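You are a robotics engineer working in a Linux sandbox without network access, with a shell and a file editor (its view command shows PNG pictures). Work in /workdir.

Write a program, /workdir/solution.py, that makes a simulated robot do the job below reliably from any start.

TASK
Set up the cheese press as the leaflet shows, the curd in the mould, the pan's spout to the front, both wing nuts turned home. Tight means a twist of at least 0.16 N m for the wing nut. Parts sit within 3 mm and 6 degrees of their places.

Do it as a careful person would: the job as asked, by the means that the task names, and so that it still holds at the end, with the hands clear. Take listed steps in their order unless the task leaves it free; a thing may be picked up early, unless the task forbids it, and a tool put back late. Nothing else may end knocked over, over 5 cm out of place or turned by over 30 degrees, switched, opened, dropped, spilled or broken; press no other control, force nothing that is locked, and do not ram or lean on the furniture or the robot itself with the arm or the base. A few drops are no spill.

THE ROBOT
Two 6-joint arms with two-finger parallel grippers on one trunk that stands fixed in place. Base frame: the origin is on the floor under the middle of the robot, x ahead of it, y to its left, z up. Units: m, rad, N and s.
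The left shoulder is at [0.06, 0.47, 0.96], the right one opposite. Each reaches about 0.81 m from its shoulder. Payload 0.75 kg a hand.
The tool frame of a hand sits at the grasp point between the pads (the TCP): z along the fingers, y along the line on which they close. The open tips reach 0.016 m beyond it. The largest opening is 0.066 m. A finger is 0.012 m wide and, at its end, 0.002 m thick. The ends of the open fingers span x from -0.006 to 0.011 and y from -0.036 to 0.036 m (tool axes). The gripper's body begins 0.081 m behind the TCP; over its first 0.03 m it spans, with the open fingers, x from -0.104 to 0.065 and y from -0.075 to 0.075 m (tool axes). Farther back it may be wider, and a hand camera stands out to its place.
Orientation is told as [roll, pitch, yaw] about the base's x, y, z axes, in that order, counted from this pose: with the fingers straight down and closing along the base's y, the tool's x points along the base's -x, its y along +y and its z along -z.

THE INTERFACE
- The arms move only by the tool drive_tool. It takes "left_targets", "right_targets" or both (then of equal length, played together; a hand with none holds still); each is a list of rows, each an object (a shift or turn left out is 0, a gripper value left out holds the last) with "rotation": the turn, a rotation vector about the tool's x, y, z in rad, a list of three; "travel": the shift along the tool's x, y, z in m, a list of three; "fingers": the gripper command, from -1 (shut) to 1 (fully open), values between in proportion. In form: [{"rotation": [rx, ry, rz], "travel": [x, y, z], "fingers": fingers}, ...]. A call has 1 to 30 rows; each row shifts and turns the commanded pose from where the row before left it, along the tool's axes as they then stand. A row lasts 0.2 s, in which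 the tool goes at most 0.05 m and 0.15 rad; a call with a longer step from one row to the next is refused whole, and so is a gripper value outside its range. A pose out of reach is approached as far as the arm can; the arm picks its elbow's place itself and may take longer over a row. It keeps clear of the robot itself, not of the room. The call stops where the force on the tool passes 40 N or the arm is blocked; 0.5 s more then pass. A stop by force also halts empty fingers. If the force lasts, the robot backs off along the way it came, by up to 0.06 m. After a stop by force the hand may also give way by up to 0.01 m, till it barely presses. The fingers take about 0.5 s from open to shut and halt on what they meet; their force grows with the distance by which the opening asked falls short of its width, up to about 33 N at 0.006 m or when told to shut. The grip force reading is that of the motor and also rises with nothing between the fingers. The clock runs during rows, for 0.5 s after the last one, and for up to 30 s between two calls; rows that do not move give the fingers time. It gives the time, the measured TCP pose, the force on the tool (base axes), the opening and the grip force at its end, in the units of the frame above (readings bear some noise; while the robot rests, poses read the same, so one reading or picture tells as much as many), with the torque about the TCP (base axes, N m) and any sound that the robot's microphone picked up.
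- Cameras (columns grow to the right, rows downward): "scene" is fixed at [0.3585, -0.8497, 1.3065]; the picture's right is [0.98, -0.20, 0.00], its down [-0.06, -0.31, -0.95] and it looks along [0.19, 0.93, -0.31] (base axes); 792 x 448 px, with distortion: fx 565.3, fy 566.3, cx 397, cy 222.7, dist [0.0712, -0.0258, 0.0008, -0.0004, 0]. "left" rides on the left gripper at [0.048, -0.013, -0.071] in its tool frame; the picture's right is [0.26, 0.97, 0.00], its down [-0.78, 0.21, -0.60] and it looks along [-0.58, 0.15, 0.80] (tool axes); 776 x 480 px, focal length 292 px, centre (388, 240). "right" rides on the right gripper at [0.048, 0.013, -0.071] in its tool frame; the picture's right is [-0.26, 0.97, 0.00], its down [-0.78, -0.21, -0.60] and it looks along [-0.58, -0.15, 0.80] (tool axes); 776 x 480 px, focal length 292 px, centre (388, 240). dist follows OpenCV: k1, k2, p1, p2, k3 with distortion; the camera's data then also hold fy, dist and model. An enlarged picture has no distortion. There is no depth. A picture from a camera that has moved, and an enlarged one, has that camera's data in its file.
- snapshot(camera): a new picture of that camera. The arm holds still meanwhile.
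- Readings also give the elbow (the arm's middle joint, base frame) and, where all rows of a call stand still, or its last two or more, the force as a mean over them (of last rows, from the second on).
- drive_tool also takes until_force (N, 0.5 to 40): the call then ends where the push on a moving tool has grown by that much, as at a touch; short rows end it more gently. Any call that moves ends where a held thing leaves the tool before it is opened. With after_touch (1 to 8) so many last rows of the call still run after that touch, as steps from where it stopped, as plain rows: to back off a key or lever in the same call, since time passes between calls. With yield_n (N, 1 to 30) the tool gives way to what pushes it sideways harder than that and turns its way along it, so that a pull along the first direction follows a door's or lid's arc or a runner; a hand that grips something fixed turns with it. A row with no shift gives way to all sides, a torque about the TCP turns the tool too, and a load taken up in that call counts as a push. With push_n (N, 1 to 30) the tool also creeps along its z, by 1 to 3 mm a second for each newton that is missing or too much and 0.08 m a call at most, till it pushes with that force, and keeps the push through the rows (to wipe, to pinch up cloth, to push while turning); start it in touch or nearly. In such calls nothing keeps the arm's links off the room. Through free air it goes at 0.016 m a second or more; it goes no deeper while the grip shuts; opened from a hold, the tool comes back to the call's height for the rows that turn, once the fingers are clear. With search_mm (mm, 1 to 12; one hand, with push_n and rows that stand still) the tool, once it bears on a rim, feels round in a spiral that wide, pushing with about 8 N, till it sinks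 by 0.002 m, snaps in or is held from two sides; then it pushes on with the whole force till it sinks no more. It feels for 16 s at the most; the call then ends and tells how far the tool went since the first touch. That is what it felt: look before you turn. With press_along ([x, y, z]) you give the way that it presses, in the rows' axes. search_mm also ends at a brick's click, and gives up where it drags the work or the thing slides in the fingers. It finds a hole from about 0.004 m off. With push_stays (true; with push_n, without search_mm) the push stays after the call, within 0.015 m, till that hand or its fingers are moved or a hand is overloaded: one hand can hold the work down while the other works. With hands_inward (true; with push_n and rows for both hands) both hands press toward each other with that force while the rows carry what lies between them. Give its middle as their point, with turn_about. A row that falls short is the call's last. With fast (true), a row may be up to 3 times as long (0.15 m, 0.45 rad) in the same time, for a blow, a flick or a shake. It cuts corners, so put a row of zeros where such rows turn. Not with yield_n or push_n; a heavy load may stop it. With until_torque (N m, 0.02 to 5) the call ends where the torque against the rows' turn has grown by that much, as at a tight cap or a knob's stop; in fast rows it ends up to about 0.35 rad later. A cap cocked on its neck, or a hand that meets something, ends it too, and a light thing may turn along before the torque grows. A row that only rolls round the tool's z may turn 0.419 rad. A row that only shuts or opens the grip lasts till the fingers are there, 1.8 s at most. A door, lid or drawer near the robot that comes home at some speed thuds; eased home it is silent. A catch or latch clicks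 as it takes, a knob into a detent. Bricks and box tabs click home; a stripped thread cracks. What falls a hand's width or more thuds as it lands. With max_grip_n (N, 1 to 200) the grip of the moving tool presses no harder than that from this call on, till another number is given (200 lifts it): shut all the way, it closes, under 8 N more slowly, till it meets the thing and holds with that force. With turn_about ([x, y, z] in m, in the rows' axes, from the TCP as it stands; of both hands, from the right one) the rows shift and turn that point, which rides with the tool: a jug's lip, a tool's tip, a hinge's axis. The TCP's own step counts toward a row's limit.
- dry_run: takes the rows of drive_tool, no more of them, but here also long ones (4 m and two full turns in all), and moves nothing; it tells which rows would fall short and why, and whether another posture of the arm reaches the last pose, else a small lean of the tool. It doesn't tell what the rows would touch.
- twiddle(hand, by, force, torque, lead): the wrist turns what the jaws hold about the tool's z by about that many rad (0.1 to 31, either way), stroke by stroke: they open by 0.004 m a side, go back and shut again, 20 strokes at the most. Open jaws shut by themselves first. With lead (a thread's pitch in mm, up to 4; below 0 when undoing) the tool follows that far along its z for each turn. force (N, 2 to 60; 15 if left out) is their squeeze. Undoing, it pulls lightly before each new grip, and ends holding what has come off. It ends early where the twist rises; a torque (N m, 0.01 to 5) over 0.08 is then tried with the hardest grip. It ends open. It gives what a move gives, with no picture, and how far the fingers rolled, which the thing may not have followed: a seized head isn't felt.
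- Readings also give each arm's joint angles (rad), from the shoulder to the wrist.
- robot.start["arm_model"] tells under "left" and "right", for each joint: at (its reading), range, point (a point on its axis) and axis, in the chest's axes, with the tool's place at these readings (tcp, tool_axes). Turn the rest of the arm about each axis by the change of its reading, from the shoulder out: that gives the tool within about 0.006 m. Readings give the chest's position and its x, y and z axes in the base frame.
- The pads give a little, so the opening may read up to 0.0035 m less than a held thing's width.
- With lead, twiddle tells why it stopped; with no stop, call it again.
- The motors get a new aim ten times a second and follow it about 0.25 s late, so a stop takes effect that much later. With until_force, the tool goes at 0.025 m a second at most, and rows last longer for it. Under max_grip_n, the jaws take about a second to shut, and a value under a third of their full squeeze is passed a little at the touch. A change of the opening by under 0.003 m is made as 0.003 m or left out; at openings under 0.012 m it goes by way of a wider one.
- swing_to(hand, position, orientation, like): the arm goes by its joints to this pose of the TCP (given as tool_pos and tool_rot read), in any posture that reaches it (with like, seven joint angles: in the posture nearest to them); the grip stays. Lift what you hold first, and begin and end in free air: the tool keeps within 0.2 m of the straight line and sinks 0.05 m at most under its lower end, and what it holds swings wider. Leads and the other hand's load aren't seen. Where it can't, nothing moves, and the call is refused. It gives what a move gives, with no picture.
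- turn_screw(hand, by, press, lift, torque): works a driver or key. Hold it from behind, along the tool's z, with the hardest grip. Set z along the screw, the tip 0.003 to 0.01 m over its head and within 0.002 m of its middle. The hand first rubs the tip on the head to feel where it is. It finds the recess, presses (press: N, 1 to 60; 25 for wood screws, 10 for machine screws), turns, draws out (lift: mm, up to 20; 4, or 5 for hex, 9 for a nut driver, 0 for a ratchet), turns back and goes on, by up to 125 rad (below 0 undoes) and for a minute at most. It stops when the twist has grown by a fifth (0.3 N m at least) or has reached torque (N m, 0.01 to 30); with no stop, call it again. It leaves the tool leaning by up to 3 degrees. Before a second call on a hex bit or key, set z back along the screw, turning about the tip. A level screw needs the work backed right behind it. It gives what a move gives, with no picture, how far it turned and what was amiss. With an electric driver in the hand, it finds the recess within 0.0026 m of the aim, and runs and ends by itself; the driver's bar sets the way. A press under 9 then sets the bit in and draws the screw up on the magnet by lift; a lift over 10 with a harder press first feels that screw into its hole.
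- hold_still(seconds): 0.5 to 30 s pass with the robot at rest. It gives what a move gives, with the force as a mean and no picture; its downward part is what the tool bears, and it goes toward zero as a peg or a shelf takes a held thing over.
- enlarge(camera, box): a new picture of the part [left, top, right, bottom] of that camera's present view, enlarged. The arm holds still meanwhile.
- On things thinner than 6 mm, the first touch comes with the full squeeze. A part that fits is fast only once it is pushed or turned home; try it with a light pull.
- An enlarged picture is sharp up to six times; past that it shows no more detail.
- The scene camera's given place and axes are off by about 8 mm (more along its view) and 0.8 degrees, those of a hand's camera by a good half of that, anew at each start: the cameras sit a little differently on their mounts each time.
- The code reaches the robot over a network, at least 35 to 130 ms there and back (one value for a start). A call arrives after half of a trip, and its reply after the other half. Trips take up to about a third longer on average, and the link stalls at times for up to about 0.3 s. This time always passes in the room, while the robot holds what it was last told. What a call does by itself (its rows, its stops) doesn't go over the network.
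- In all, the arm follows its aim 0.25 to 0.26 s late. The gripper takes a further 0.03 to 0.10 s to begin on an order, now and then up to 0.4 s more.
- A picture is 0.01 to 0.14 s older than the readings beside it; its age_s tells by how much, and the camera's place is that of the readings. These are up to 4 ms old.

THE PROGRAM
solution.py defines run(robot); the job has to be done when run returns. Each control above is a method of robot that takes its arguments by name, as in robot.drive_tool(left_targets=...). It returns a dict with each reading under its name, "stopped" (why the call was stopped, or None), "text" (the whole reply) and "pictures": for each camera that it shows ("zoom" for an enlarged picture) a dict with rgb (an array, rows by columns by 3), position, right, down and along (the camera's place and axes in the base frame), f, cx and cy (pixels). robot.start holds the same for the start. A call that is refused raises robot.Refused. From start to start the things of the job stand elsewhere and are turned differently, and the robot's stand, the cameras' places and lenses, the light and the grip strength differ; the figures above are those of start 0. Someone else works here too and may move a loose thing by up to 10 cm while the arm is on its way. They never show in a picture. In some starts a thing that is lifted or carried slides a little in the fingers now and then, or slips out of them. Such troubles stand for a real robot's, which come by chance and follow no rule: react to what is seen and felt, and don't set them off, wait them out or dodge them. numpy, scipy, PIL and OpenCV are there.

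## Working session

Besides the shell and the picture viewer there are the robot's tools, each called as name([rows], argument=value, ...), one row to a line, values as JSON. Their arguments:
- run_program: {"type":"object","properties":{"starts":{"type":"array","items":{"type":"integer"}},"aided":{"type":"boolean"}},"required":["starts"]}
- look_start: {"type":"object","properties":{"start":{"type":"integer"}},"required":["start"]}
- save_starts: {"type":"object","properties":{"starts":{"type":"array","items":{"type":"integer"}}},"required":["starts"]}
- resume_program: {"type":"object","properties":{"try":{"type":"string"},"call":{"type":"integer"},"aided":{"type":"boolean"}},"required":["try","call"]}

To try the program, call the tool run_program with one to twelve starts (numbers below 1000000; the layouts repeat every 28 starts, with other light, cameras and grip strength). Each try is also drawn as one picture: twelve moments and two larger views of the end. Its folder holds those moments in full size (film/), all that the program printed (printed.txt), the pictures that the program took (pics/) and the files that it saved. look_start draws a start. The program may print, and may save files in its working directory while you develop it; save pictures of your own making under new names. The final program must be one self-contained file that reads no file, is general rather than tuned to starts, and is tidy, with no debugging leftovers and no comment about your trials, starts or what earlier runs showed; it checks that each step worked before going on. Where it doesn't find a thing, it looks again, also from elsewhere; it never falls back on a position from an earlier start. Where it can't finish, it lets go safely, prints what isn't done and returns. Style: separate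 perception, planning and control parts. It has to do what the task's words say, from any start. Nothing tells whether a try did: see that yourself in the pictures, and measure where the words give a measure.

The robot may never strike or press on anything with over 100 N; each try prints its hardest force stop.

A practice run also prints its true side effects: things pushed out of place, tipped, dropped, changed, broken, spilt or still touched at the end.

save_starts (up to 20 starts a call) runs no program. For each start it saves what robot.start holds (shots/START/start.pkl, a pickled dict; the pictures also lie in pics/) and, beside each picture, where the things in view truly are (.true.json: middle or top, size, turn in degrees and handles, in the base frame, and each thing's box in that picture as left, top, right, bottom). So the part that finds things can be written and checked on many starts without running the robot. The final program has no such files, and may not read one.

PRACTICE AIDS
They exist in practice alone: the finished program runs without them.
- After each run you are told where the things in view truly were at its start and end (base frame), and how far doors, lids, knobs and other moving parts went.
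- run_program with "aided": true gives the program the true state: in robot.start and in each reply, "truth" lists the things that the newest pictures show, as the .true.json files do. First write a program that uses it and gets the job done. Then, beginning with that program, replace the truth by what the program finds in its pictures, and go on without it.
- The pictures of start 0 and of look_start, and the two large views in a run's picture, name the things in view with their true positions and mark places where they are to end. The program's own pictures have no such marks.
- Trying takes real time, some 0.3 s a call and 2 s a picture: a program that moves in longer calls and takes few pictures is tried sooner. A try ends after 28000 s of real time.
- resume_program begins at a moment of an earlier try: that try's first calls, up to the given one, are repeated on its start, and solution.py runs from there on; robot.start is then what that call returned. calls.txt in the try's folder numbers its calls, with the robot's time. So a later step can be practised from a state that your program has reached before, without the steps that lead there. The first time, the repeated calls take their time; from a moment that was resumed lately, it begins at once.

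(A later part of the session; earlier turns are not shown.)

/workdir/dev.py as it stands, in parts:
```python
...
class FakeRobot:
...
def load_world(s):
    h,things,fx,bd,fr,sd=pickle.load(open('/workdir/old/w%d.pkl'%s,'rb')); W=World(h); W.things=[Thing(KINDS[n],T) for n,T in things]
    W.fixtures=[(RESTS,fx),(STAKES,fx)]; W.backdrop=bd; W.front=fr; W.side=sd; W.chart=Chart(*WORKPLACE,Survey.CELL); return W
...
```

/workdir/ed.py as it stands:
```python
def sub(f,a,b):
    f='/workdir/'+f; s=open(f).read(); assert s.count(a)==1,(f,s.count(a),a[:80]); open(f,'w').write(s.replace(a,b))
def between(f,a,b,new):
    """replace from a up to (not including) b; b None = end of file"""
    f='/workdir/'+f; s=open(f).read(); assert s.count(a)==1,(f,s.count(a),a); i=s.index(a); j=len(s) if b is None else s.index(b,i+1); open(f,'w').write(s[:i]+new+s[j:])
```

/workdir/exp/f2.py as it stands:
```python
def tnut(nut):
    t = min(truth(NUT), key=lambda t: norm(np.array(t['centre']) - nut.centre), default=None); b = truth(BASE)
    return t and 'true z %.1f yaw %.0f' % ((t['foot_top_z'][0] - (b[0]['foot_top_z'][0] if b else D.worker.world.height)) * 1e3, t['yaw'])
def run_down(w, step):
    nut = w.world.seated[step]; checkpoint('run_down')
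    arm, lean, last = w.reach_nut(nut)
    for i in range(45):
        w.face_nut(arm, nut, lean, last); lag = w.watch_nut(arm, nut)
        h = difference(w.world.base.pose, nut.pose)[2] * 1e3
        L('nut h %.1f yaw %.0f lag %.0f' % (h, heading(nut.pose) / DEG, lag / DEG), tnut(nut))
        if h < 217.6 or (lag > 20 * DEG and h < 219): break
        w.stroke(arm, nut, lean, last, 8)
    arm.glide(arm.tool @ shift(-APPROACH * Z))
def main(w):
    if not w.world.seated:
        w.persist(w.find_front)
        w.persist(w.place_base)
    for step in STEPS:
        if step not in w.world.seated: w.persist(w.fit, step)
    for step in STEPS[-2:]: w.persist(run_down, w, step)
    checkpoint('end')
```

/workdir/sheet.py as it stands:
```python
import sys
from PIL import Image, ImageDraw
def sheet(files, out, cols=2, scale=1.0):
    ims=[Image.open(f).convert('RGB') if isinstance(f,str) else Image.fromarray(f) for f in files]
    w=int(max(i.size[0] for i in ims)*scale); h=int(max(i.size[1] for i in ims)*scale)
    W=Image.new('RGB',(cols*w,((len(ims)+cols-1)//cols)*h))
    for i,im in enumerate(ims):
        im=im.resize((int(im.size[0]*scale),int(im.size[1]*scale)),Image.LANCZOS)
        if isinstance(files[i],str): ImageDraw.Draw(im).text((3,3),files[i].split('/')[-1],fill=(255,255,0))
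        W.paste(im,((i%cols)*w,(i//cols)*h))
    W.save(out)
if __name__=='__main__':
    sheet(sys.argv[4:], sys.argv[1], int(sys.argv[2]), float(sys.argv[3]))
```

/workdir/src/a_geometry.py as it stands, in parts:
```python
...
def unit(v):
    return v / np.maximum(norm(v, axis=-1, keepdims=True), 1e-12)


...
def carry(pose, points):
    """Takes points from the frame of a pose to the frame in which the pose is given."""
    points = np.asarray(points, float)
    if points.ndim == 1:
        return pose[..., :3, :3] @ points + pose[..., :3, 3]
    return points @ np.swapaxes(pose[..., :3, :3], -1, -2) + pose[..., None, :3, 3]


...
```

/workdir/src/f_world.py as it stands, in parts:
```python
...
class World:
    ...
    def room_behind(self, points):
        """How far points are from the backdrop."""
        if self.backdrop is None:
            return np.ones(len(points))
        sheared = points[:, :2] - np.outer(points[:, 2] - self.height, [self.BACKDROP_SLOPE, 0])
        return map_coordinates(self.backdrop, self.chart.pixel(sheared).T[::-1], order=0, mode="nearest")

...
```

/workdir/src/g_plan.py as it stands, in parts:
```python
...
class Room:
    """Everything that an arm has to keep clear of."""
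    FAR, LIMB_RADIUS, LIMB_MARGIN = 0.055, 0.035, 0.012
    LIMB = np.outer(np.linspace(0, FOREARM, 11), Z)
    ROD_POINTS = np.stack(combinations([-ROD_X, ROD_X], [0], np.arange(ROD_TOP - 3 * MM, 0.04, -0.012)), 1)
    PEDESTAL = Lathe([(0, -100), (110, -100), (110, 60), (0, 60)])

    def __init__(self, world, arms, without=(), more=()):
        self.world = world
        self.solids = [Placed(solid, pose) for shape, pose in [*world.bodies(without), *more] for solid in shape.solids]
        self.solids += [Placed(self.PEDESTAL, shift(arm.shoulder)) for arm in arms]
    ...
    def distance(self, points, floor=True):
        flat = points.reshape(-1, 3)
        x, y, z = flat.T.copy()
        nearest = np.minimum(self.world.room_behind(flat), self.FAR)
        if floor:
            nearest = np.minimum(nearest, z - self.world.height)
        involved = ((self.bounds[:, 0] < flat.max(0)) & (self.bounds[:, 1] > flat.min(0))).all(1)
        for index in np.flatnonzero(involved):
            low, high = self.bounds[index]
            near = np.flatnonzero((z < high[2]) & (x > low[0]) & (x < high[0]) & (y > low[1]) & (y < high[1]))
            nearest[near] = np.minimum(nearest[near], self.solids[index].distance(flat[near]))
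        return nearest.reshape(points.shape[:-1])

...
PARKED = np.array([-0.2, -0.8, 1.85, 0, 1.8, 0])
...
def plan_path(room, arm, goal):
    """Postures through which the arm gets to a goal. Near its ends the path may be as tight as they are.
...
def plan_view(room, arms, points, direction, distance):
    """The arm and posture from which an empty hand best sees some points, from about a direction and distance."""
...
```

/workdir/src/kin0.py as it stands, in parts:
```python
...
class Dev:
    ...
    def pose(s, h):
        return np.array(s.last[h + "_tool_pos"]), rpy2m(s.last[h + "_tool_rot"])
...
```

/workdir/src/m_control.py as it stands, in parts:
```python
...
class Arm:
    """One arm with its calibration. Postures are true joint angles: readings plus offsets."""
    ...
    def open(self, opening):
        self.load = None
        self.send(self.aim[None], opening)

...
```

run_program(starts=[3,5,6,9], aided=true)

```text
start 3: the program ran to its end; ended at 6 s after 4 calls; force stops 0; side effects: none; picture: runs/022_start3/film.png
truly, at the start (base frame, m): press base middle [0.506, -0.035, 1.032], turned -91.0 degrees; drip pan middle [0.508, 0.4, 0.934], turned -90.0 degrees; draining grid middle [0.534, 0.178, 0.942], turned 104.0 degrees; cheese mould middle [0.385, 0.215, 0.962], turned -90.0 degrees; wrapped curd middle [0.375, 0.33, 0.952], turned -90.0 degrees; follower disc middle [0.393, 0.516, 0.929], turned 6.0 degrees; pusher block middle [0.352, -0.485, 0.957], turned -97.0 degrees; pressure bar middle [0.563, -0.424, 0.935], turned 92.0 degrees; press spring middle [0.577, -0.228, 0.945], turned 80.0 degrees; spring washer middle [0.465, -0.354, 0.935], turned -91.0 degrees; press spring middle [0.428, -0.474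, 0.945], turned 46.0 degrees; spring washer middle [0.464, -0.419, 0.935], turned -91.0 degrees; wing nut middle [0.411, -0.218, 0.934], turned 146.0 degrees; wing nut middle [0.391, -0.375, 0.934], turned 53.0 degrees; dairy board middle [0.46, 0.315, 0.92], turned -90.0 degrees; press parts board middle [0.465, -0.334, 0.928], turned -91.0 degrees
truly, at the end (base frame, m): press base middle [0.506, -0.035, 1.032], turned -91.0 degrees; drip pan middle [0.508, 0.4, 0.934], turned -90.0 degrees; draining grid middle [0.534, 0.178, 0.942], turned 104.0 degrees; cheese mould middle [0.385, 0.215, 0.962], turned -90.0 degrees; wrapped curd middle [0.375, 0.33, 0.952], turned -90.0 degrees; follower disc middle [0.393, 0.516, 0.929], turned 6.0 degrees; pusher block middle [0.352, -0.485, 0.957], turned -97.0 degrees; pressure bar middle [0.563, -0.424, 0.935], turned 92.0 degrees; press spring middle [0.577, -0.228, 0.945], turned 80.0 degrees; spring washer middle [0.465, -0.354, 0.935], turned -91.0 degrees; press spring middle [0.428, -0.474, 0.945], turned 46.0 degrees; spring washer middle [0.464, -0.419, 0.935], turned -91.0 degrees; wing nut middle [0.411, -0.218, 0.934], turned 146.0 degrees; wing nut middle [0.391, -0.375, 0.934], turned 53.0 degrees; press parts board middle [0.465, -0.334, 0.928], turned -91.0 degrees; dairy board middle [0.46, 0.315, 0.92], turned -90.0 degrees
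truly, parts that move: jar cabinet right drawer slides from 0 (shut) to 424 (open) mm: 0 at the start, 0 to 0 on the way, 0 at the end
  File "solution.py", line 2052, in find_front
    shot = self.look_at(np.r_[face, face + 0.03 * Z], side * base.pose[:3, 1] + 0.8 * Z, 0.2)
  File "solution.py", line 1972, in look_at
    arm, posture = plan_view(self.room(), self.arms, points, unit(direction), distance)
                   ~~~~~~~~~^^^^^^^^^^^^^^^^^^^^^^^^^^^^^^^^^^^^^^^^^^^^^^^^^^^^^^^^^^^
  File "solution.py", line 1289, in plan_view
    raise Trouble("no place to look from")
<run_path>.Trouble: no place to look from

start 5: the program ran to its end; ended at 7 s after 4 calls; force stops 0; side effects: none; picture: runs/022_start5/film.png
truly, at the start (base frame, m): press base middle [0.539, 0.129, 1.032], turned -84.0 degrees; drip pan middle [0.552, 0.556, 0.934], turned -93.0 degrees; draining grid middle [0.556, 0.356, 0.942], turned 91.0 degrees; cheese mould middle [0.419, 0.378, 0.962], turned -93.0 degrees; wrapped curd middle [0.415, 0.493, 0.952], turned -93.0 degrees; follower disc middle [0.422, 0.654, 0.936], turned 4.0 degrees; pusher block middle [0.466, -0.117, 0.957], turned -9.0 degrees; pressure bar middle [0.468, -0.367, 0.933], turned -166.0 degrees; press spring middle [0.361, -0.049, 0.935], turned 80.0 degrees; spring washer middle [0.512, -0.216, 0.935], turned -90.0 degrees; press spring middle [0.625, -0.117, 0.945], turned -176.0 degrees; spring washer middle [0.513, -0.281, 0.935], turned -90.0 degrees; wing nut middle [0.422, -0.211, 0.934], turned 39.0 degrees; wing nut middle [0.428, -0.272, 0.937], turned -90.0 degrees; press parts board middle [0.512, -0.196, 0.928], turned -90.0 degrees; dairy board middle [0.499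, 0.474, 0.92], turned -93.0 degrees
truly, at the end (base frame, m): press base middle [0.539, 0.129, 1.032], turned -84.0 degrees; drip pan middle [0.552, 0.556, 0.934], turned -93.0 degrees; draining grid middle [0.556, 0.356, 0.942], turned 91.0 degrees; cheese mould middle [0.419, 0.378, 0.962], turned -93.0 degrees; wrapped curd middle [0.415, 0.493, 0.952], turned -93.0 degrees; follower disc middle [0.422, 0.654, 0.936], turned 4.0 degrees; pusher block middle [0.466, -0.117, 0.957], turned -9.0 degrees; pressure bar middle [0.468, -0.367, 0.933], turned -166.0 degrees; press spring middle [0.361, -0.049, 0.935], turned 80.0 degrees; spring washer middle [0.512, -0.216, 0.935], turned -90.0 degrees; press spring middle [0.625, -0.117, 0.945], turned -176.0 degrees; spring washer middle [0.513, -0.281, 0.935], turned -90.0 degrees; wing nut middle [0.422, -0.211, 0.934], turned 39.0 degrees; wing nut middle [0.428, -0.272, 0.937], turned -90.0 degrees; dairy board middle [0.499, 0.474, 0.92], turned -93.0 degrees
  File "solution.py", line 2052, in find_front
    shot = self.look_at(np.r_[face, face + 0.03 * Z], side * base.pose[:3, 1] + 0.8 * Z, 0.2)
  File "solution.py", line 1972, in look_at
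    arm, posture = plan_view(self.room(), self.arms, points, unit(direction), distance)
                   ~~~~~~~~~^^^^^^^^^^^^^^^^^^^^^^^^^^^^^^^^^^^^^^^^^^^^^^^^^^^^^^^^^^^
  File "solution.py", line 1289, in plan_view
    raise Trouble("no place to look from")
<run_path>.Trouble: no place to look from

start 6: the program ran to its end; ended at 8 s after 4 calls; force stops 0; side effects: none; picture: runs/022_start6/film.png
truly, at the start (base frame, m): press base middle [0.574, 0.165, 1.032], turned 179.0 degrees; drip pan middle [0.505, 0.604, 0.934], turned 170.0 degrees; draining grid middle [0.537, 0.345, 0.942], turned -76.0 degrees; cheese mould middle [0.37, 0.432, 0.962], turned -102.0 degrees; wrapped curd middle [0.383, 0.547, 0.952], turned -102.0 degrees; follower disc middle [0.388, 0.709, 0.936], turned -138.0 degrees; pusher block middle [0.418, 0.097, 0.933], turned 3.0 degrees; pressure bar middle [0.524, -0.118, 0.935], turned -89.0 degrees; press spring middle [0.517, -0.288, 0.945], turned -89.0 degrees; spring washer middle [0.473, -0.165, 0.935], turned -90.0 degrees; press spring middle [0.581, -0.184, 0.945], turned -71.0 degrees; spring washer middle [0.473, -0.23, 0.935], turned -90.0 degrees; wing nut middle [0.382, -0.009, 0.934], turned 1.0 degrees; wing nut middle [0.388, -0.22, 0.937], turned -90.0 degrees; press parts board middle [0.473, -0.145, 0.928], turned -90.0 degrees; dairy board middle [0.463, 0.515, 0.92], turned -102.0 degrees
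truly, at the end (base frame, m): press base middle [0.574, 0.165, 1.032], turned 179.0 degrees; drip pan middle [0.505, 0.604, 0.934], turned 170.0 degrees; draining grid middle [0.537, 0.345, 0.942], turned -76.0 degrees; cheese mould middle [0.37, 0.432, 0.962], turned -102.0 degrees; wrapped curd middle [0.383, 0.547, 0.952], turned -102.0 degrees; follower disc middle [0.388, 0.709, 0.936], turned -138.0 degrees; pusher block middle [0.418, 0.097, 0.933], turned 3.0 degrees; pressure bar middle [0.524, -0.118, 0.935], turned -89.0 degrees; press spring middle [0.517, -0.288, 0.945], turned -89.0 degrees; spring washer middle [0.473, -0.165, 0.935], turned -90.0 degrees; press spring middle [0.581, -0.184, 0.945], turned -71.0 degrees; spring washer middle [0.473, -0.23, 0.935], turned -90.0 degrees; wing nut middle [0.382, -0.009, 0.934], turned 1.0 degrees; wing nut middle [0.388, -0.22, 0.937], turned -90.0 degrees; dairy board middle [0.463, 0.515, 0.92], turned -102.0 degrees
truly, parts that move: baking cabinet left drawer slides from 0 (shut) to 424 (open) mm: 0 at the start, 0 to 0 on the way, 0 at the end
  File "solution.py", line 2052, in find_front
    shot = self.look_at(np.r_[face, face + 0.03 * Z], side * base.pose[:3, 1] + 0.8 * Z, 0.2)
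  File "solution.py", line 1972, in look_at
    arm, posture = plan_view(self.room(), self.arms, points, unit(direction), distance)
                   ~~~~~~~~~^^^^^^^^^^^^^^^^^^^^^^^^^^^^^^^^^^^^^^^^^^^^^^^^^^^^^^^^^^^
  File "solution.py", line 1289, in plan_view
    raise Trouble("no place to look from")
<run_path>.Trouble: no place to look from

start 9: the program ran to its end; ended at 8 s after 4 calls; force stops 0; side effects: none; picture: runs/022_start9/film.png
truly, at the start (base frame, m): press base middle [0.451, 0.134, 1.032], turned 153.0 degrees; drip pan middle [0.507, 0.552, 0.934], turned -9.0 degrees; draining grid middle [0.512, 0.367, 0.942], turned -21.0 degrees; cheese mould middle [0.372, 0.365, 0.962], turned -89.0 degrees; wrapped curd middle [0.359, 0.48, 0.952], turned -89.0 degrees; follower disc middle [0.314, 0.613, 0.939], turned -82.0 degrees; pusher block middle [0.402, -0.086, 0.957], turned 103.0 degrees; pressure bar middle [0.551, -0.242, 0.935], turned 83.0 degrees; press spring middle [0.48, -0.369, 0.935], turned -165.0 degrees; spring washer middle [0.443, -0.197, 0.935], turned -92.0 degrees; press spring middle [0.314, -0.213, 0.945], turned -121.0 degrees; spring washer middle [0.44, -0.262, 0.935], turned -92.0 degrees; wing nut middle [0.36, -0.153, 0.937], turned -92.0 degrees; wing nut middle [0.338, -0.317, 0.934], turned 49.0 degrees; press parts board middle [0.444, -0.177, 0.928], turned -92.0 degrees; dairy board middle [0.445, 0.467, 0.92], turned -89.0 degrees
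truly, at the end (base frame, m): press base middle [0.451, 0.134, 1.032], turned 153.0 degrees; drip pan middle [0.507, 0.552, 0.934], turned -9.0 degrees; draining grid middle [0.512, 0.367, 0.942], turned -21.0 degrees; cheese mould middle [0.372, 0.365, 0.962], turned -89.0 degrees; wrapped curd middle [0.359, 0.48, 0.952], turned -89.0 degrees; follower disc middle [0.314, 0.613, 0.939], turned -82.0 degrees; pusher block middle [0.402, -0.086, 0.957], turned 103.0 degrees; pressure bar middle [0.551, -0.242, 0.935], turned 83.0 degrees; press spring middle [0.48, -0.369, 0.935], turned -165.0 degrees; spring washer middle [0.443, -0.197, 0.935], turned -92.0 degrees; press spring middle [0.314, -0.213, 0.945], turned -121.0 degrees; spring washer middle [0.44, -0.262, 0.935], turned -92.0 degrees; wing nut middle [0.36, -0.153, 0.937], turned -92.0 degrees; wing nut middle [0.338, -0.317, 0.934], turned 49.0 degrees; dairy board middle [0.445, 0.467, 0.92], turned -89.0 degrees
  File "solution.py", line 2052, in find_front
    shot = self.look_at(np.r_[face, face + 0.03 * Z], side * base.pose[:3, 1] + 0.8 * Z, 0.2)
  File "solution.py", line 1972, in look_at
    arm, posture = plan_view(self.room(), self.arms, points, unit(direction), distance)
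                   ~~~~~~~~~^^^^^^^^^^^^^^^^^^^^^^^^^^^^^^^^^^^^^^^^^^^^^^^^^^^^^^^^^^^
  File "solution.py", line 1289, in plan_view
    raise Trouble("no place to look from")
<run_path>.Trouble: no place to look from
```

```bash
cd /workdir && python3 - <<'E'
from ed import *
sub('src/g_plan.py','nearest = np.minimum(self.world.room_behind(flat), self.FAR)','nearest = np.minimum(self.world.room_behind(flat), 0.2)')
sub('src/g_plan.py','FAR, LIMB_RADIUS, LIMB_MARGIN = 0.055,','FAR, LIMB_RADIUS, LIMB_MARGIN = 0.06,')
E
cat > t41.py <<'E'
# offline check of plan_view for find_front / look_into_press / look_over
exec(open('dev.py').read())
for s in map(int,sys.argv[1:]):
    W=load_world(s); rb=FakeRobot(s); arms=[Arm(rb,k) for k in ('right','left')]
    for a in arms: a.reading=PARKED*a.mirror
    base=W.base; o=[]; t0=time.time()
    for side in (-1,1):
        face = carry(base.pose, [(x, side * 0.081, 0.014) for x in np.linspace(-0.1, 0.1, 9)])
        try: a,q=plan_view(Room(W,arms),arms,np.r_[face,face+.03*Z],unit(side*base.pose[:3,1]+.8*Z),.2); o.append(a.side[0]+str(len(plan_path(Room(W,arms),a,q))))
        except Trouble as e: o.append('X')
    print(s,o,'%.0f'%(time.time()-t0),end=' | ',flush=True)
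E
python3 t41.py $(seq 0 27); python3 t27.py 3 5 | tail -36;  python3 mk.py exp/f2.py 3 5 6 9
```

```text
0 ['r2', 'l1'] 0 | 1 ['r1', 'l1'] 0 | 2 ['X', 'l1'] 1 | 3 ['r1', 'r1'] 0 | 4 ['l1', 'r1'] 0 | 5 ['l1', 'l1'] 0 | 6 ['r1', 'l1'] 0 | 7 ['l1', 'r1'] 0 | 8 ['l1', 'l1'] 0 | 9 ['l1', 'r1'] 0 | 10 ['r1', 'l1'] 0 | 11 ['r1', 'l1'] 0 | 12 ['r1', 'l1'] 0 | 13 ['l1', 'l1'] 0 | 14 ['X', 'r1'] 1 | 15 ['r2', 'l1'] 0 | 16 ['r1', 'l1'] 0 | 17 ['l1', 'r1'] 0 | 18 ['l1', 'r1'] 0 | 19 ['l1', 'r1'] 0 | 20 ['l1', 'l1'] 0 | 21 ['r1', 'l1'] 0 | 22 ['l1', 'l3'] 0 | 23 ['r1', 'l1'] 0 | 24 ['l2', 'r1'] 0 | 25 ['l1', 'r1'] 0 | 26 ['l1', 'r1'] 0 | 27 ['r1', 'l1'] 0 | == 3 base [ 0.51 -0.04] -90 -> [ 0.39 -0.02] -75 cost 0.0 front 0.28 3s
  drags ['l100', 'r60', 'l30'] left 2 4s
   pan ['l l40 c1.2', 'l l40 c0.7'] [2, 1] 0+3s
   grid ['l l-9 c0.1', 'l l-9@(51,37) c0.2', 'l l30@(51,37) c0.0', 'l l30 c0.8 d5'] [4, 2, 2, 1] 2+1s
   mould ['l l40 c0.0', 'l l40 c0.0'] [4, 3] 0+1s
   curd ['l l49 c0.1', 'l l50 c1.3 d35'] [3, 2] 2+1s
   follower ['l l49 c0.1', 'l l50 c0.4'] [4, 2] 0+1s
   pusher ['r l30 c0.0', 'r l30 c0.7'] [2, 1] 0+0s
   bar ['r l50 c0.8', 'r l50 c1.8 d25'] [4, 2] 0+1s
   spring ['r l59 c0.4', 'r l60 c0.2'] [2, 1] 0+1s
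   spring ['r l39 c0.0', 'r l40 c0.2'] [5, 1] 0+0s
   washer ['r l50 c0.6', 'r l50 c0.8'] [3, 2] 0+0s
   washer ['r l40 c0.3', 'r l40 c0.0'] [3, 1] 0+0s
   nut ['r l-29 c0.1', 'r l60 c0.0'] [3, 1] 0+1s
   nut ['r l-1 c0.5', 'r l90 c0.2'] [3, 2] 0+1s
   strokes left 55.0 250.00000000000003 0.0
   strokes right 55.0 350.0 0.0
== 5 base [0.53 0.13] -83 -> [0.41 0.15] -83 cost 0.0 front 0.32 3s
  drags ['l100', 'l80'] left 9 1s
   pan ['l l-10 c0.1', 'l l-10 c1.2'] [2, 1] 0+2s
   grid ['l l0 c0.3', 'l l0 c1.6'] [4, 2] 1+3s
   mould ['l l9 c0.0', 'l l10 c0.4'] [4, 2] 0+1s
   curd ['l l19 c0.0', 'l l20 c0.5 d35'] [4, 1] 4+1s
   follower ['l l10 c0.0', 'l l9 c0.1'] [3, 1] 0+0s
   pusher ['l l49 c1.1', 'l l50 c0.2'] [3, 3] 0+1s
   bar ['r l43 c0.8', 'r l40@(35,-6) c0.0 AIR', 'l l40@(35,-6) c0.0 AIR', 'l l40 c1.2 d20'] [2, 2, 3, 2] 2+1s
   spring ['l l30 c0.0', 'l l30 c0.2'] [2, 1] 0+1s
   spring ['r l60 c0.2', 'r l59 c0.5'] [2, 1] 0+0s
   washer ['r l40 c0.1', 'r l40@(39,-6) c2.0', 'l l30@(39,-6) c2.2', 'l l30 c0.0'] [2, 1, 2, 1] 13+1s
   washer ['r l50 c1.5', 'r l50 c1.8'] [2, 2] 0+0s
   nut ['r l0 c0.1', 'r l-89@(42,9) c1.0', 'l l40@(42,9) c0.1', 'l l40 c0.0'] [2, 4, 2, 1] 1+1s
   nut ['r l59 c0.4', 'r l59 c0.3'] [2, 2] 0+0s
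   strokes left 29.999999999999996 270.0 0.0
   strokes left 65.0 260.0 0.2
2533 lines
```

run_program(starts=[3,5,6,9], aided=true)

```text
start 3: the program ran to its end; ended at 353 s after 211 calls; force stops 0; side effects: none; picture: runs/023_start3/film.png
truly, at the start (base frame, m): press base middle [0.506, -0.035, 1.032], turned -91.0 degrees; drip pan middle [0.508, 0.4, 0.934], turned -90.0 degrees; draining grid middle [0.534, 0.178, 0.942], turned 104.0 degrees; cheese mould middle [0.385, 0.215, 0.962], turned -90.0 degrees; wrapped curd middle [0.375, 0.33, 0.952], turned -90.0 degrees; follower disc middle [0.393, 0.516, 0.929], turned 6.0 degrees; pusher block middle [0.352, -0.485, 0.957], turned -97.0 degrees; pressure bar middle [0.563, -0.424, 0.935], turned 92.0 degrees; press spring middle [0.577, -0.228, 0.945], turned 80.0 degrees; spring washer middle [0.465, -0.354, 0.935], turned -91.0 degrees; press spring middle [0.428, -0.474, 0.945], turned 46.0 degrees; spring washer middle [0.464, -0.419, 0.935], turned -91.0 degrees; wing nut middle [0.411, -0.218, 0.934], turned 146.0 degrees; wing nut middle [0.391, -0.375, 0.934], turned 53.0 degrees; dairy board middle [0.46, 0.315, 0.92], turned -90.0 degrees; press parts board middle [0.465, -0.334, 0.928], turned -91.0 degrees
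truly, at the end (base frame, m): press base middle [0.385, -0.008, 1.032], turned -74.0 degrees; drip pan middle [0.372, -0.011, 0.952], turned -74.0 degrees; draining grid middle [0.386, -0.008, 0.964], turned -74.0 degrees; cheese mould middle [0.387, -0.008, 0.989], turned -54.0 degrees; wrapped curd middle [0.391, -0.007, 0.979], turned -30.0 degrees; follower disc middle [0.393, 0.516, 0.929], turned 6.0 degrees; pusher block middle [0.352, -0.485, 0.957], turned -97.0 degrees; pressure bar middle [0.563, -0.424, 0.935], turned 92.0 degrees; press spring middle [0.577, -0.228, 0.945], turned 80.0 degrees; spring washer middle [0.465, -0.354, 0.935], turned -91.0 degrees; press spring middle [0.428, -0.474, 0.945], turned 46.0 degrees; spring washer middle [0.464, -0.419, 0.935], turned -91.0 degrees; wing nut middle [0.411, -0.218, 0.934], turned 146.0 degrees; wing nut middle [0.391, -0.375, 0.934], turned 53.0 degrees; baking cabinet left drawer middle [0.504, 0.078, 0.775], slid to 0.0 (shut 0.0, open 0.424); dairy board middle [0.46, 0.315, 0.92], turned -90.0 degrees
truly, parts that move: jar cabinet right drawer slides from 0 (shut) to 424 (open) mm: 0 at the start, 0 to 0 on the way, 0 at the end; baking cabinet left drawer slides from 0 (shut) to 424 (open) mm: 0 at the start, 0 to 0 on the way, 0 at the end; baking cabinet right drawer slides from 0 (shut) to 424 (open) mm: 0 at the start, 0 to 0 on the way, 0 at the end; jar cabinet left drawer slides from 0 (shut) to 424 (open) mm: 0 at the start, 0 to 0 on the way, 0 at the end; citrus press lever turns from 0 (shut) to 112 (open) degrees: -0 at the start, -0 to -0 on the way, -0 at the end
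  File "solution.py", line 2265, in look_into_press
    shot = self.look_at(np.r_[thing.corners, carry(world.base.pose, PLINTH.corners * 0.7)], Z, 0.24)
  File "solution.py", line 1972, in look_at
    arm, posture = plan_view(self.room(), self.arms, points, unit(direction), distance)
                   ~~~~~~~~~^^^^^^^^^^^^^^^^^^^^^^^^^^^^^^^^^^^^^^^^^^^^^^^^^^^^^^^^^^^
  File "solution.py", line 1289, in plan_view
    raise Trouble("no place to look from")
<run_path>.Trouble: no place to look from

start 5: the program ran to its end; ended at 234 s after 153 calls; force stops 0; side effects: none; picture: runs/023_start5/film.png
truly, at the start (base frame, m): press base middle [0.539, 0.129, 1.032], turned -84.0 degrees; drip pan middle [0.552, 0.556, 0.934], turned -93.0 degrees; draining grid middle [0.556, 0.356, 0.942], turned 91.0 degrees; cheese mould middle [0.419, 0.378, 0.962], turned -93.0 degrees; wrapped curd middle [0.415, 0.493, 0.952], turned -93.0 degrees; follower disc middle [0.422, 0.654, 0.936], turned 4.0 degrees; pusher block middle [0.466, -0.117, 0.957], turned -9.0 degrees; pressure bar middle [0.468, -0.367, 0.933], turned -166.0 degrees; press spring middle [0.361, -0.049, 0.935], turned 80.0 degrees; spring washer middle [0.512, -0.216, 0.935], turned -90.0 degrees; press spring middle [0.625, -0.117, 0.945], turned -176.0 degrees; spring washer middle [0.513, -0.281, 0.935], turned -90.0 degrees; wing nut middle [0.422, -0.211, 0.934], turned 39.0 degrees; wing nut middle [0.428, -0.272, 0.937], turned -90.0 degrees; press parts board middle [0.512, -0.196, 0.928], turned -90.0 degrees; dairy board middle [0.499, 0.474, 0.92], turned -93.0 degrees
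truly, at the end (base frame, m): press base middle [0.421, 0.157, 1.032], turned -84.0 degrees; drip pan middle [0.407, 0.155, 0.952], turned -83.0 degrees; draining grid middle [0.422, 0.157, 0.964], turned -83.0 degrees; cheese mould middle [0.422, 0.156, 0.989], turned -43.0 degrees; wrapped curd middle [0.421, 0.157, 0.979], turned -146.0 degrees; follower disc middle [0.422, 0.654, 0.936], turned 4.0 degrees; pusher block middle [0.466, -0.117, 0.957], turned -9.0 degrees; pressure bar middle [0.468, -0.367, 0.933], turned -166.0 degrees; press spring middle [0.361, -0.049, 0.935], turned 80.0 degrees; spring washer middle [0.512, -0.216, 0.935], turned -90.0 degrees; press spring middle [0.625, -0.117, 0.945], turned -176.0 degrees; spring washer middle [0.513, -0.281, 0.935], turned -90.0 degrees; wing nut middle [0.422, -0.211, 0.934], turned 39.0 degrees; wing nut middle [0.428, -0.272, 0.937], turned -90.0 degrees; baking cabinet left drawer middle [0.554, 0.228, 0.775], slid to 0.0 (shut 0.0, open 0.424); dairy board middle [0.499, 0.474, 0.92], turned -93.0 degrees
truly, parts that move: baking cabinet left drawer slides from 0 (shut) to 424 (open) mm: 0 at the start, 0 to 0 on the way, 0 at the end; jar cabinet right drawer slides from 0 (shut) to 424 (open) mm: 0 at the start, 0 to 0 on the way, 0 at the end
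  File "solution.py", line 2265, in look_into_press
    shot = self.look_at(np.r_[thing.corners, carry(world.base.pose, PLINTH.corners * 0.7)], Z, 0.24)
  File "solution.py", line 1972, in look_at
    arm, posture = plan_view(self.room(), self.arms, points, unit(direction), distance)
                   ~~~~~~~~~^^^^^^^^^^^^^^^^^^^^^^^^^^^^^^^^^^^^^^^^^^^^^^^^^^^^^^^^^^^
  File "solution.py", line 1289, in plan_view
    raise Trouble("no place to look from")
<run_path>.Trouble: no place to look from

start 6: the program ran to its end; ended at 326 s after 193 calls; force stops 0; side effects: none; picture: runs/023_start6/film.png
truly, at the start (base frame, m): press base middle [0.574, 0.165, 1.032], turned 179.0 degrees; drip pan middle [0.505, 0.604, 0.934], turned 170.0 degrees; draining grid middle [0.537, 0.345, 0.942], turned -76.0 degrees; cheese mould middle [0.37, 0.432, 0.962], turned -102.0 degrees; wrapped curd middle [0.383, 0.547, 0.952], turned -102.0 degrees; follower disc middle [0.388, 0.709, 0.936], turned -138.0 degrees; pusher block middle [0.418, 0.097, 0.933], turned 3.0 degrees; pressure bar middle [0.524, -0.118, 0.935], turned -89.0 degrees; press spring middle [0.517, -0.288, 0.945], turned -89.0 degrees; spring washer middle [0.473, -0.165, 0.935], turned -90.0 degrees; press spring middle [0.581, -0.184, 0.945], turned -71.0 degrees; spring washer middle [0.473, -0.23, 0.935], turned -90.0 degrees; wing nut middle [0.382, -0.009, 0.934], turned 1.0 degrees; wing nut middle [0.388, -0.22, 0.937], turned -90.0 degrees; press parts board middle [0.473, -0.145, 0.928], turned -90.0 degrees; dairy board middle [0.463, 0.515, 0.92], turned -102.0 degrees
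truly, at the end (base frame, m): press base middle [0.442, 0.171, 1.032], turned -150.0 degrees; drip pan middle [0.435, 0.184, 0.952], turned -149.0 degrees; draining grid middle [0.442, 0.171, 0.964], turned -151.0 degrees; cheese mould middle [0.442, 0.171, 0.989], turned -133.0 degrees; wrapped curd middle [0.44, 0.173, 0.979], turned -162.0 degrees; follower disc middle [0.388, 0.709, 0.936], turned -138.0 degrees; pusher block middle [0.367, 0.33, 0.947], turned 68.0 degrees; pressure bar middle [0.524, -0.118, 0.935], turned -89.0 degrees; press spring middle [0.517, -0.288, 0.945], turned -89.0 degrees; spring washer middle [0.473, -0.165, 0.935], turned -90.0 degrees; press spring middle [0.581, -0.184, 0.945], turned -71.0 degrees; spring washer middle [0.473, -0.23, 0.935], turned -90.0 degrees; wing nut middle [0.382, -0.009, 0.934], turned 1.0 degrees; wing nut middle [0.388, -0.22, 0.937], turned -90.0 degrees; press parts board middle [0.473, -0.145, 0.928], turned -90.0 degrees; dairy board middle [0.463, 0.515, 0.92], turned -102.0 degrees
truly, parts that move: baking cabinet left drawer slides from 0 (shut) to 424 (open) mm: 0 at the start, 0 to 0 on the way, 0 at the end
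  File "solution.py", line 2265, in look_into_press
    shot = self.look_at(np.r_[thing.corners, carry(world.base.pose, PLINTH.corners * 0.7)], Z, 0.24)
  File "solution.py", line 1972, in look_at
    arm, posture = plan_view(self.room(), self.arms, points, unit(direction), distance)
                   ~~~~~~~~~^^^^^^^^^^^^^^^^^^^^^^^^^^^^^^^^^^^^^^^^^^^^^^^^^^^^^^^^^^^
  File "solution.py", line 1289, in plan_view
    raise Trouble("no place to look from")
<run_path>.Trouble: no place to look from

start 9: the program ran to its end; ended at 246 s after 184 calls; force stops 0; side effects: press dish is still touched; picture: runs/023_start9/film.png
truly, at the start (base frame, m): press base middle [0.451, 0.134, 1.032], turned 153.0 degrees; drip pan middle [0.507, 0.552, 0.934], turned -9.0 degrees; draining grid middle [0.512, 0.367, 0.942], turned -21.0 degrees; cheese mould middle [0.372, 0.365, 0.962], turned -89.0 degrees; wrapped curd middle [0.359, 0.48, 0.952], turned -89.0 degrees; follower disc middle [0.314, 0.613, 0.939], turned -82.0 degrees; pusher block middle [0.402, -0.086, 0.957], turned 103.0 degrees; pressure bar middle [0.551, -0.242, 0.935], turned 83.0 degrees; press spring middle [0.48, -0.369, 0.935], turned -165.0 degrees; spring washer middle [0.443, -0.197, 0.935], turned -92.0 degrees; press spring middle [0.314, -0.213, 0.945], turned -121.0 degrees; spring washer middle [0.44, -0.262, 0.935], turned -92.0 degrees; wing nut middle [0.36, -0.153, 0.937], turned -92.0 degrees; wing nut middle [0.338, -0.317, 0.934], turned 49.0 degrees; press parts board middle [0.444, -0.177, 0.928], turned -92.0 degrees; dairy board middle [0.445, 0.467, 0.92], turned -89.0 degrees
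truly, at the end (base frame, m): press base middle [0.424, 0.125, 1.032], turned -162.0 degrees; drip pan middle [0.418, 0.145, 0.976], turned -159.0 degrees; draining grid middle [0.512, 0.367, 0.942], turned -21.0 degrees; cheese mould middle [0.372, 0.365, 0.962], turned -89.0 degrees; wrapped curd middle [0.359, 0.48, 0.952], turned -89.0 degrees; follower disc middle [0.314, 0.613, 0.939], turned -82.0 degrees; pusher block middle [0.402, -0.086, 0.957], turned 103.0 degrees; pressure bar middle [0.551, -0.242, 0.935], turned 83.0 degrees; press spring middle [0.48, -0.369, 0.935], turned -165.0 degrees; spring washer middle [0.443, -0.197, 0.935], turned -92.0 degrees; press spring middle [0.314, -0.213, 0.945], turned -121.0 degrees; spring washer middle [0.44, -0.262, 0.935], turned -92.0 degrees; wing nut middle [0.36, -0.153, 0.937], turned -92.0 degrees; wing nut middle [0.338, -0.317, 0.934], turned 49.0 degrees; baking cabinet left drawer middle [0.504, 0.228, 0.775], slid to 0.0 (shut 0.0, open 0.424); dairy board middle [0.445, 0.467, 0.92], turned -89.0 degrees
truly, parts that move: baking cabinet left drawer slides from 0 (shut) to 424 (open) mm: 0 at the start, 0 to 0 on the way, 0 at the end; baking cabinet right drawer slides from 0 (shut) to 424 (open) mm: 0 at the start, 0 to 0 on the way, 0 at the end; jar cabinet right drawer slides from 0 (shut) to 424 (open) mm: 0 at the start, 0 to 0 on the way, 0 at the end
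    self.insert(step, self.bring(thing, step.goals(seat), max(0.03, above * on_guide)))
    ~~~~~~~~~~~^^^^^^^^^^^^^^^^^^^^^^^^^^^^^^^^^^^^^^^^^^^^^^^^^^^^^^^^^^^^^^^^^^^^^^^^
  File "solution.py", line 2474, in g
    try: r = f(*a, **k)
             ~^^^^^^^^^
  File "solution.py", line 2247, in insert
    raise Trouble(f"the {step.kind.name} does not go in")
<run_path>.Trouble: the pan does not go in
```

```bash
cd /workdir; python3 lg.py 023_start9 | tail -60; python3 lg.py 023_start3 | cut -c1-120 | tail -70
```

```text
  f26 l pan .35 -0.8 -0.2 1.5 | 2 -1 0
  f28 l pan .34 0.1 -0.0 -0.0 | 0 -0 -0
  f30 l pan .35 -0.0 0.0 0.1 | 0 0 0
  f31 l pan .33 0.3 0.1 0.1 | -0 0 -0
  f33 l pan .30 -1.0 0.1 -0.7 | -1 -0 1
  f34 l pan .34 0.6 -0.1 0.2 | 0 0 -1
  f36 l pan .28 -1.7 0.0 -1.3 | -2 0 1
  f37 l pan .39 -0.6 0.9 -2.9 | -4 1 0
#98 t150 r253 !! insert Trouble the pan does not go in
#98 t150 r253 fit step0:pan
#98 t150 r253 insert step0:pan <left lean 39 az -94 at [417 137 945] c0.4 FINAL>
  f38 l pan .30 2.3 0.1 0.3 | 0 0 -2
  f39 l pan .37 0.9 -1.0 3.0 | 4 -1 -1
  f41 l pan .39 0.2 -0.1 0.1 | 0 0 -0
  f43 l pan .35 0.0 -0.1 0.0 | 0 -0 -0
  f44 l pan .35 0.1 0.1 -0.1 | -0 -0 -0
  f46 l pan .28 -1.6 0.0 -0.7 | -1 -0 2
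  f47 l pan .37 -0.4 1.1 -2.0 | -3 1 1
  f48 l pan .36 0.5 -0.5 0.7 | 1 -0 -1
  f50 l pan .35 -0.4 -0.4 0.6 | 1 -0 0
  f52 l pan .35 -0.9 0.1 -0.9 | -1 0 1
  f53 l pan .34 1.3 0.4 0.5 | 1 0 0
  f55 l pan .34 -0.0 -0.0 0.1 | 0 -0 0
  f57 l pan .33 -0.8 0.2 -0.6 | -1 -0 1
  f58 l pan .36 0.5 -0.5 0.8 | 0 -0 -1
  f60 l pan .33 -1.0 -0.1 0.1 | 0 -0 1
  f61 l pan .34 0.8 -0.0 0.4 | 0 0 -1
  f63 l pan .24 -1.4 0.3 -1.5 | -2 -0 1
  f64 l pan .34 -1.3 0.4 -2.4 | -3 1 1
#140 t195 r345 !! insert Trouble the pan does not go in
#140 t195 r345 fit step0:pan
#140 t195 r345 insert step0:pan <left lean 40 az -93 at [418 137 946] c0.4 FINAL>
  f65 l pan .33 2.6 0.7 0.0 | 1 1 -2
  f67 l pan .24 0.7 -0.6 0.8 | -0 -2 1
  f68 l pan .41 4.9 -1.2 7.9 | 5 1 -2
#144 t200 r359 !! insert Trouble the pan has slid in the fingers
#144 t200 r359 fit step0:pan
#144 t200 r359 insert step0:pan <left lean 42 az -92 at [417 137 946] c0.3 FINAL>
  f70 l pan .38 0.2 0.1 0.1 | 0 0 -0
  f72 l pan .39 0.3 0.1 -0.1 | 0 -0 -0
  f74 l pan .36 -0.5 -0.4 0.9 | 1 -0 0
  f76 l pan .19 1.9 0.3 -4.4 | -3 4 -1
  f77 l pan .38 -1.7 0.3 -2.3 | -2 6 1
  f80 l pan .17 -1.2 1.1 -1.5 | -2 -0 1
  f81 l pan .39 -2.9 0.5 -1.8 | -2 1 2
  f82 l pan .16 3.0 -0.3 -1.3 | -1 1 -2
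  f83 l pan .42 3.0 -0.8 1.7 | 2 0 -3
  f85 l pan .23 -2.5 0.2 -1.3 | -2 0 2
  f86 l pan .40 -2.7 0.7 -2.6 | -2 1 3
  f87 l pan .15 1.6 -0.1 0.5 | 0 0 -1
  f88 l pan .42 2.8 -0.7 2.3 | 2 0 -3
  f90 l pan .31 -1.6 -0.2 -1.5 | -1 0 1
  f91 l pan .41 -2.3 0.3 -1.0 | -1 1 2
  f92 l pan .29 2.5 -0.2 -0.9 | -0 1 -2
  f93 l pan .46 2.3 -0.4 1.0 | 2 0 -2
  f97 l pan .18 0.1 -0.1 0.7 | -1 2 1
  f98 l pan .48 -1.1 0.4 -1.7 | 1 6 2
#184 t246 r458 !! insert Trouble the pan does not go in
#184 t246 r458 Traceback (most recent call last):
#184 t246 r458 end
#4 t6 r6 find_front 
#6 t10 r12 lettering -> 37.5 0s
#6 t10 r12 place_base 
#6 t10 r19 plan_workplace -> [388 -16 915] y-76 7s
#6 t10 r24 drag <left rod -95 [-98 17]>
  f3 p press .74 6.6 2.4 -0.1 | -0 0 4
#17 t37 r54 drag <right rod 95 [-79 -14]>
  f5 p press .74 3.1 0.1 -0.2 | 0 -0 -2
#30 t59 r84 drag <left rod -95 [-44 8]>
  f7 p press .77 3.1 0.3 -0.0 | 0 0 2
#40 t77 r110 fit step0:pan
#40 t77 r111 take pan[509 399 934] t0 <left lean 40 az -29 at [523 399 925] c1.2>
  f10 l pan .28 -0.3 -0.5 -1.4 | -0 0 -0
  f11 l pan .41 -2.5 0.6 1.7 | 2 -0 2
#49 t90 r134 insert step0:pan <left lean 39 az -11 at [385 -9 943] c0.5 FINAL>
  f12 l pan .38 -0.1 0.0 0.0 | 0 -0 0
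  f14 l pan .37 -0.0 0.0 -0.1 | -0 0 0
  f16 l pan .35 -0.1 0.1 -0.0 | -0 -0 0
  f18 l pan .36 0.0 -0.1 0.2 | 0 0 -0
  f20 l pan .38 0.4 -0.3 -1.4 | -1 0 -0
#65 t114 r184 check_spout step0:pan
#69 t126 r199 fit step1:grid
#69 t126 r201 take grid[534 176 942] t0 <left lean 29 az 71 at [534 176 925] c2.2>
#78 t143 r229 put_down <left lean 30 az 43 at [378 650 916] c0.1>
  f27 l grid .39 0.9 -0.1 1.5 | -1 3 1
  f28 l grid .55 1.7 -0.4 4.1 | -3 4 2
#86 t157 r251 take grid[377 650 932] t0 <left lean 30 az -256 at [377 650 915] c0.1>
#94 t166 r265 insert step1:grid <left lean 30 az -44 at [385 -8 951] c0.2 FINAL>
  f33 l grid .64 1.4 0.2 3.0 | 3 2 -2
  f38 t pan .39 -0.0 0.1 0.1 | -0 0 0
  f43 l grid .37 -3.0 -1.0 -5.8 | -0 2 -2
#109 t188 r308 fit step2:mould
#109 t188 r308 take mould[385 214 964] t0 <left lean 40 az -60 at [385 214 927] c0.0>
  f45 t mould .62 -2.4 1.9 -0.1 | 0 0 -0
#117 t198 r325 insert step2:mould <left lean 39 az -30 at [385 -9 952] c0.0 FINAL>
  f48 l mould .38 -2.3 -0.3 1.8 | 0 -4 0
  f49 l mould .58 -2.0 -0.2 2.1 | 0 -5 -0
  f62 t mould .58 -1.3 -0.2 3.0 | -0 0 0
#134 t224 r377 fit step3:curd
#134 t224 r379 take curd[376 329 953] t0 <left lean 49 az -74 at [376 329 926] c0.1>
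  f64 t curd .10 -0.4 -1.2 2.0 | -1 -2 -0
#140 t237 r398 !! take Lost the curd was lost from sight
#140 t237 r398 find_again curd[376 328 952] t0
#150 t255 r426 fit65 curd v2 sup 0.31 d [-0.01 0.06 -0.04] [1 -0.4 -0 ]
#150 t255 r426 look_round 
#185 t310 r509 fit step3:curd
#185 t310 r511 take curd[438 308 953] t0 <left lean 49 az -59 at [438 308 926] c0.1>
#194 t329 r538 insert step3:curd <left lean 49 az 0 at [385 -9 992] c0.5 FINAL>
  f68 p press .38 -0.3 -0.6 1.0 | -0 0 -1
  f71 t mould .37 -0.7 -0.0 0.6 | -0 -0 -0
  f73 t mould .39 -0.6 0.2 0.4 | -0 -0 0
  f74 t curd .51 4.2 -1.1 0.6 | 2 -2 0
#211 t353 r585 centre_curd 
#211 t353 r588 !! centre_curd Trouble no place to look from
#211 t353 r588 fit step3:curd
#211 t353 r588 centre_curd 
#211 t353 r590 !! centre_curd Trouble no place to look from
#211 t353 r590 fit step3:curd
#211 t353 r590 centre_curd 
#211 t353 r592 !! centre_curd Trouble no place to look from
#211 t353 r592 fit step3:curd
#211 t353 r592 centre_curd 
#211 t353 r595 !! centre_curd Trouble no place to look from
#211 t353 r595 Traceback (most recent call last):
#211 t353 r595 end
```

```bash
cd /workdir && python3 lg.py 023_start9 45 98 -a | cut -c1-110; cd runs/023_start9; python3 ../../sheet.py /workdir/o.png 3 0.62 fit0{13,15,17,20,22,24,25,26,33}.jpg
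```

```text
#48 t95 r134 settle 4 [0.53 0.29 0.22]
#49 t96 r136 shut -> 2.9 F [-2.6 0.6 0.2]
  f10 l pan .43 -2.4 0.8 2.7 | 1 -0 1
  f11 l pan .42 -2.2 1.2 2.8 | 1 -0 0
#51 t97 r141 plan_transfer -> [<left lean 39 az -99 at [418 134 944] c0.1 FINAL>] 0s
#51 t97 r141 insert step0:pan <left lean 39 az -99 at [418 134 944] c0.1 FINAL>
  f12 l pan .34 -0.1 0.4 2.6 | 1 -1 1
  f13 l pan .35 -0.4 0.4 3.0 | 3 -1 2
  f14 p press .58 0.2 2.1 1.0 | -0 0 -0
  f15 l pan .36 0.1 0.1 0.2 | 0 -0 0
  f16 p press .52 -0.8 0.4 0.0 | -0 0 0
#59 t113 r170 settle 3 [0.44 0.37 0.69]
  f17 l pan .33 0.1 -0.1 0.2 | 0 -0 -0
  f18 p press .48 0.5 0.2 0.1 | -0 -0 -0
  f19 l pan .30 -1.7 -0.1 -0.8 | -1 -0 2
  f20 l pan .34 -0.8 0.9 -1.6 | -0 0 3
#65 t119 r185 settle 2 [0.34 0.38 -0.18]
  f21 l pan .38 0.8 -0.0 0.9 | 2 -0 0
  f22 p press .50 0.0 0.0 0.0 | -0 -0 0
  f23 l pan .35 -1.7 -0.3 -0.7 | -0 -0 2
#73 t127 r202 settle 4 [0.16 -0.08 -0.36]
  f24 l pan .35 2.0 0.3 0.3 | 1 1 -1
  f25 p press .49 0.0 0.1 0.1 | -0 -0 -0
#77 t130 r208 settle 3 [0.02 -0.27 -0.66]
  f26 l pan .35 -0.8 -0.2 1.5 | 2 -1 0
  f27 p press .49 0.1 0.0 0.1 | -0 -0 0
#80 t132 r213 settle 2 [-0.03 0.28 -0.62]
  f28 l pan .34 0.1 -0.0 -0.0 | 0 -0 -0
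  f29 p press .49 -0.1 -0.0 0.0 | -0 -0 -0
  f30 l pan .35 -0.0 0.0 0.1 | 0 0 0
#86 t138 r225 settle 2 [-0.02 -0.47 0.17]
  f31 l pan .33 0.3 0.1 0.1 | -0 0 -0
  f32 p press .49 -0.0 -0.1 -0.1 | -0 -0 0
  f33 l pan .30 -1.0 0.1 -0.7 | -1 -0 1
#93 t145 r240 settle 3 [-0.29 0.18 0.22]
  f34 l pan .34 0.6 -0.1 0.2 | 0 0 -1
  f35 p press .49 -0.1 -0.1 0.0 | -0 -0 0
  f36 l pan .28 -1.7 0.0 -1.3 | -2 0 1
  f37 l pan .39 -0.6 0.9 -2.9 | -4 1 0
#98 t150 r253 !! insert Trouble the pan does not go in
#98 t150 r253 fit step0:pan
#98 t150 r253 plan_transfer -> [<left lean 39 az -94 at [417 137 945] c0.4 FINAL>] 0s
#98 t150 r253 insert step0:pan <left lean 39 az -94 at [417 137 945] c0.4 FINAL>
```

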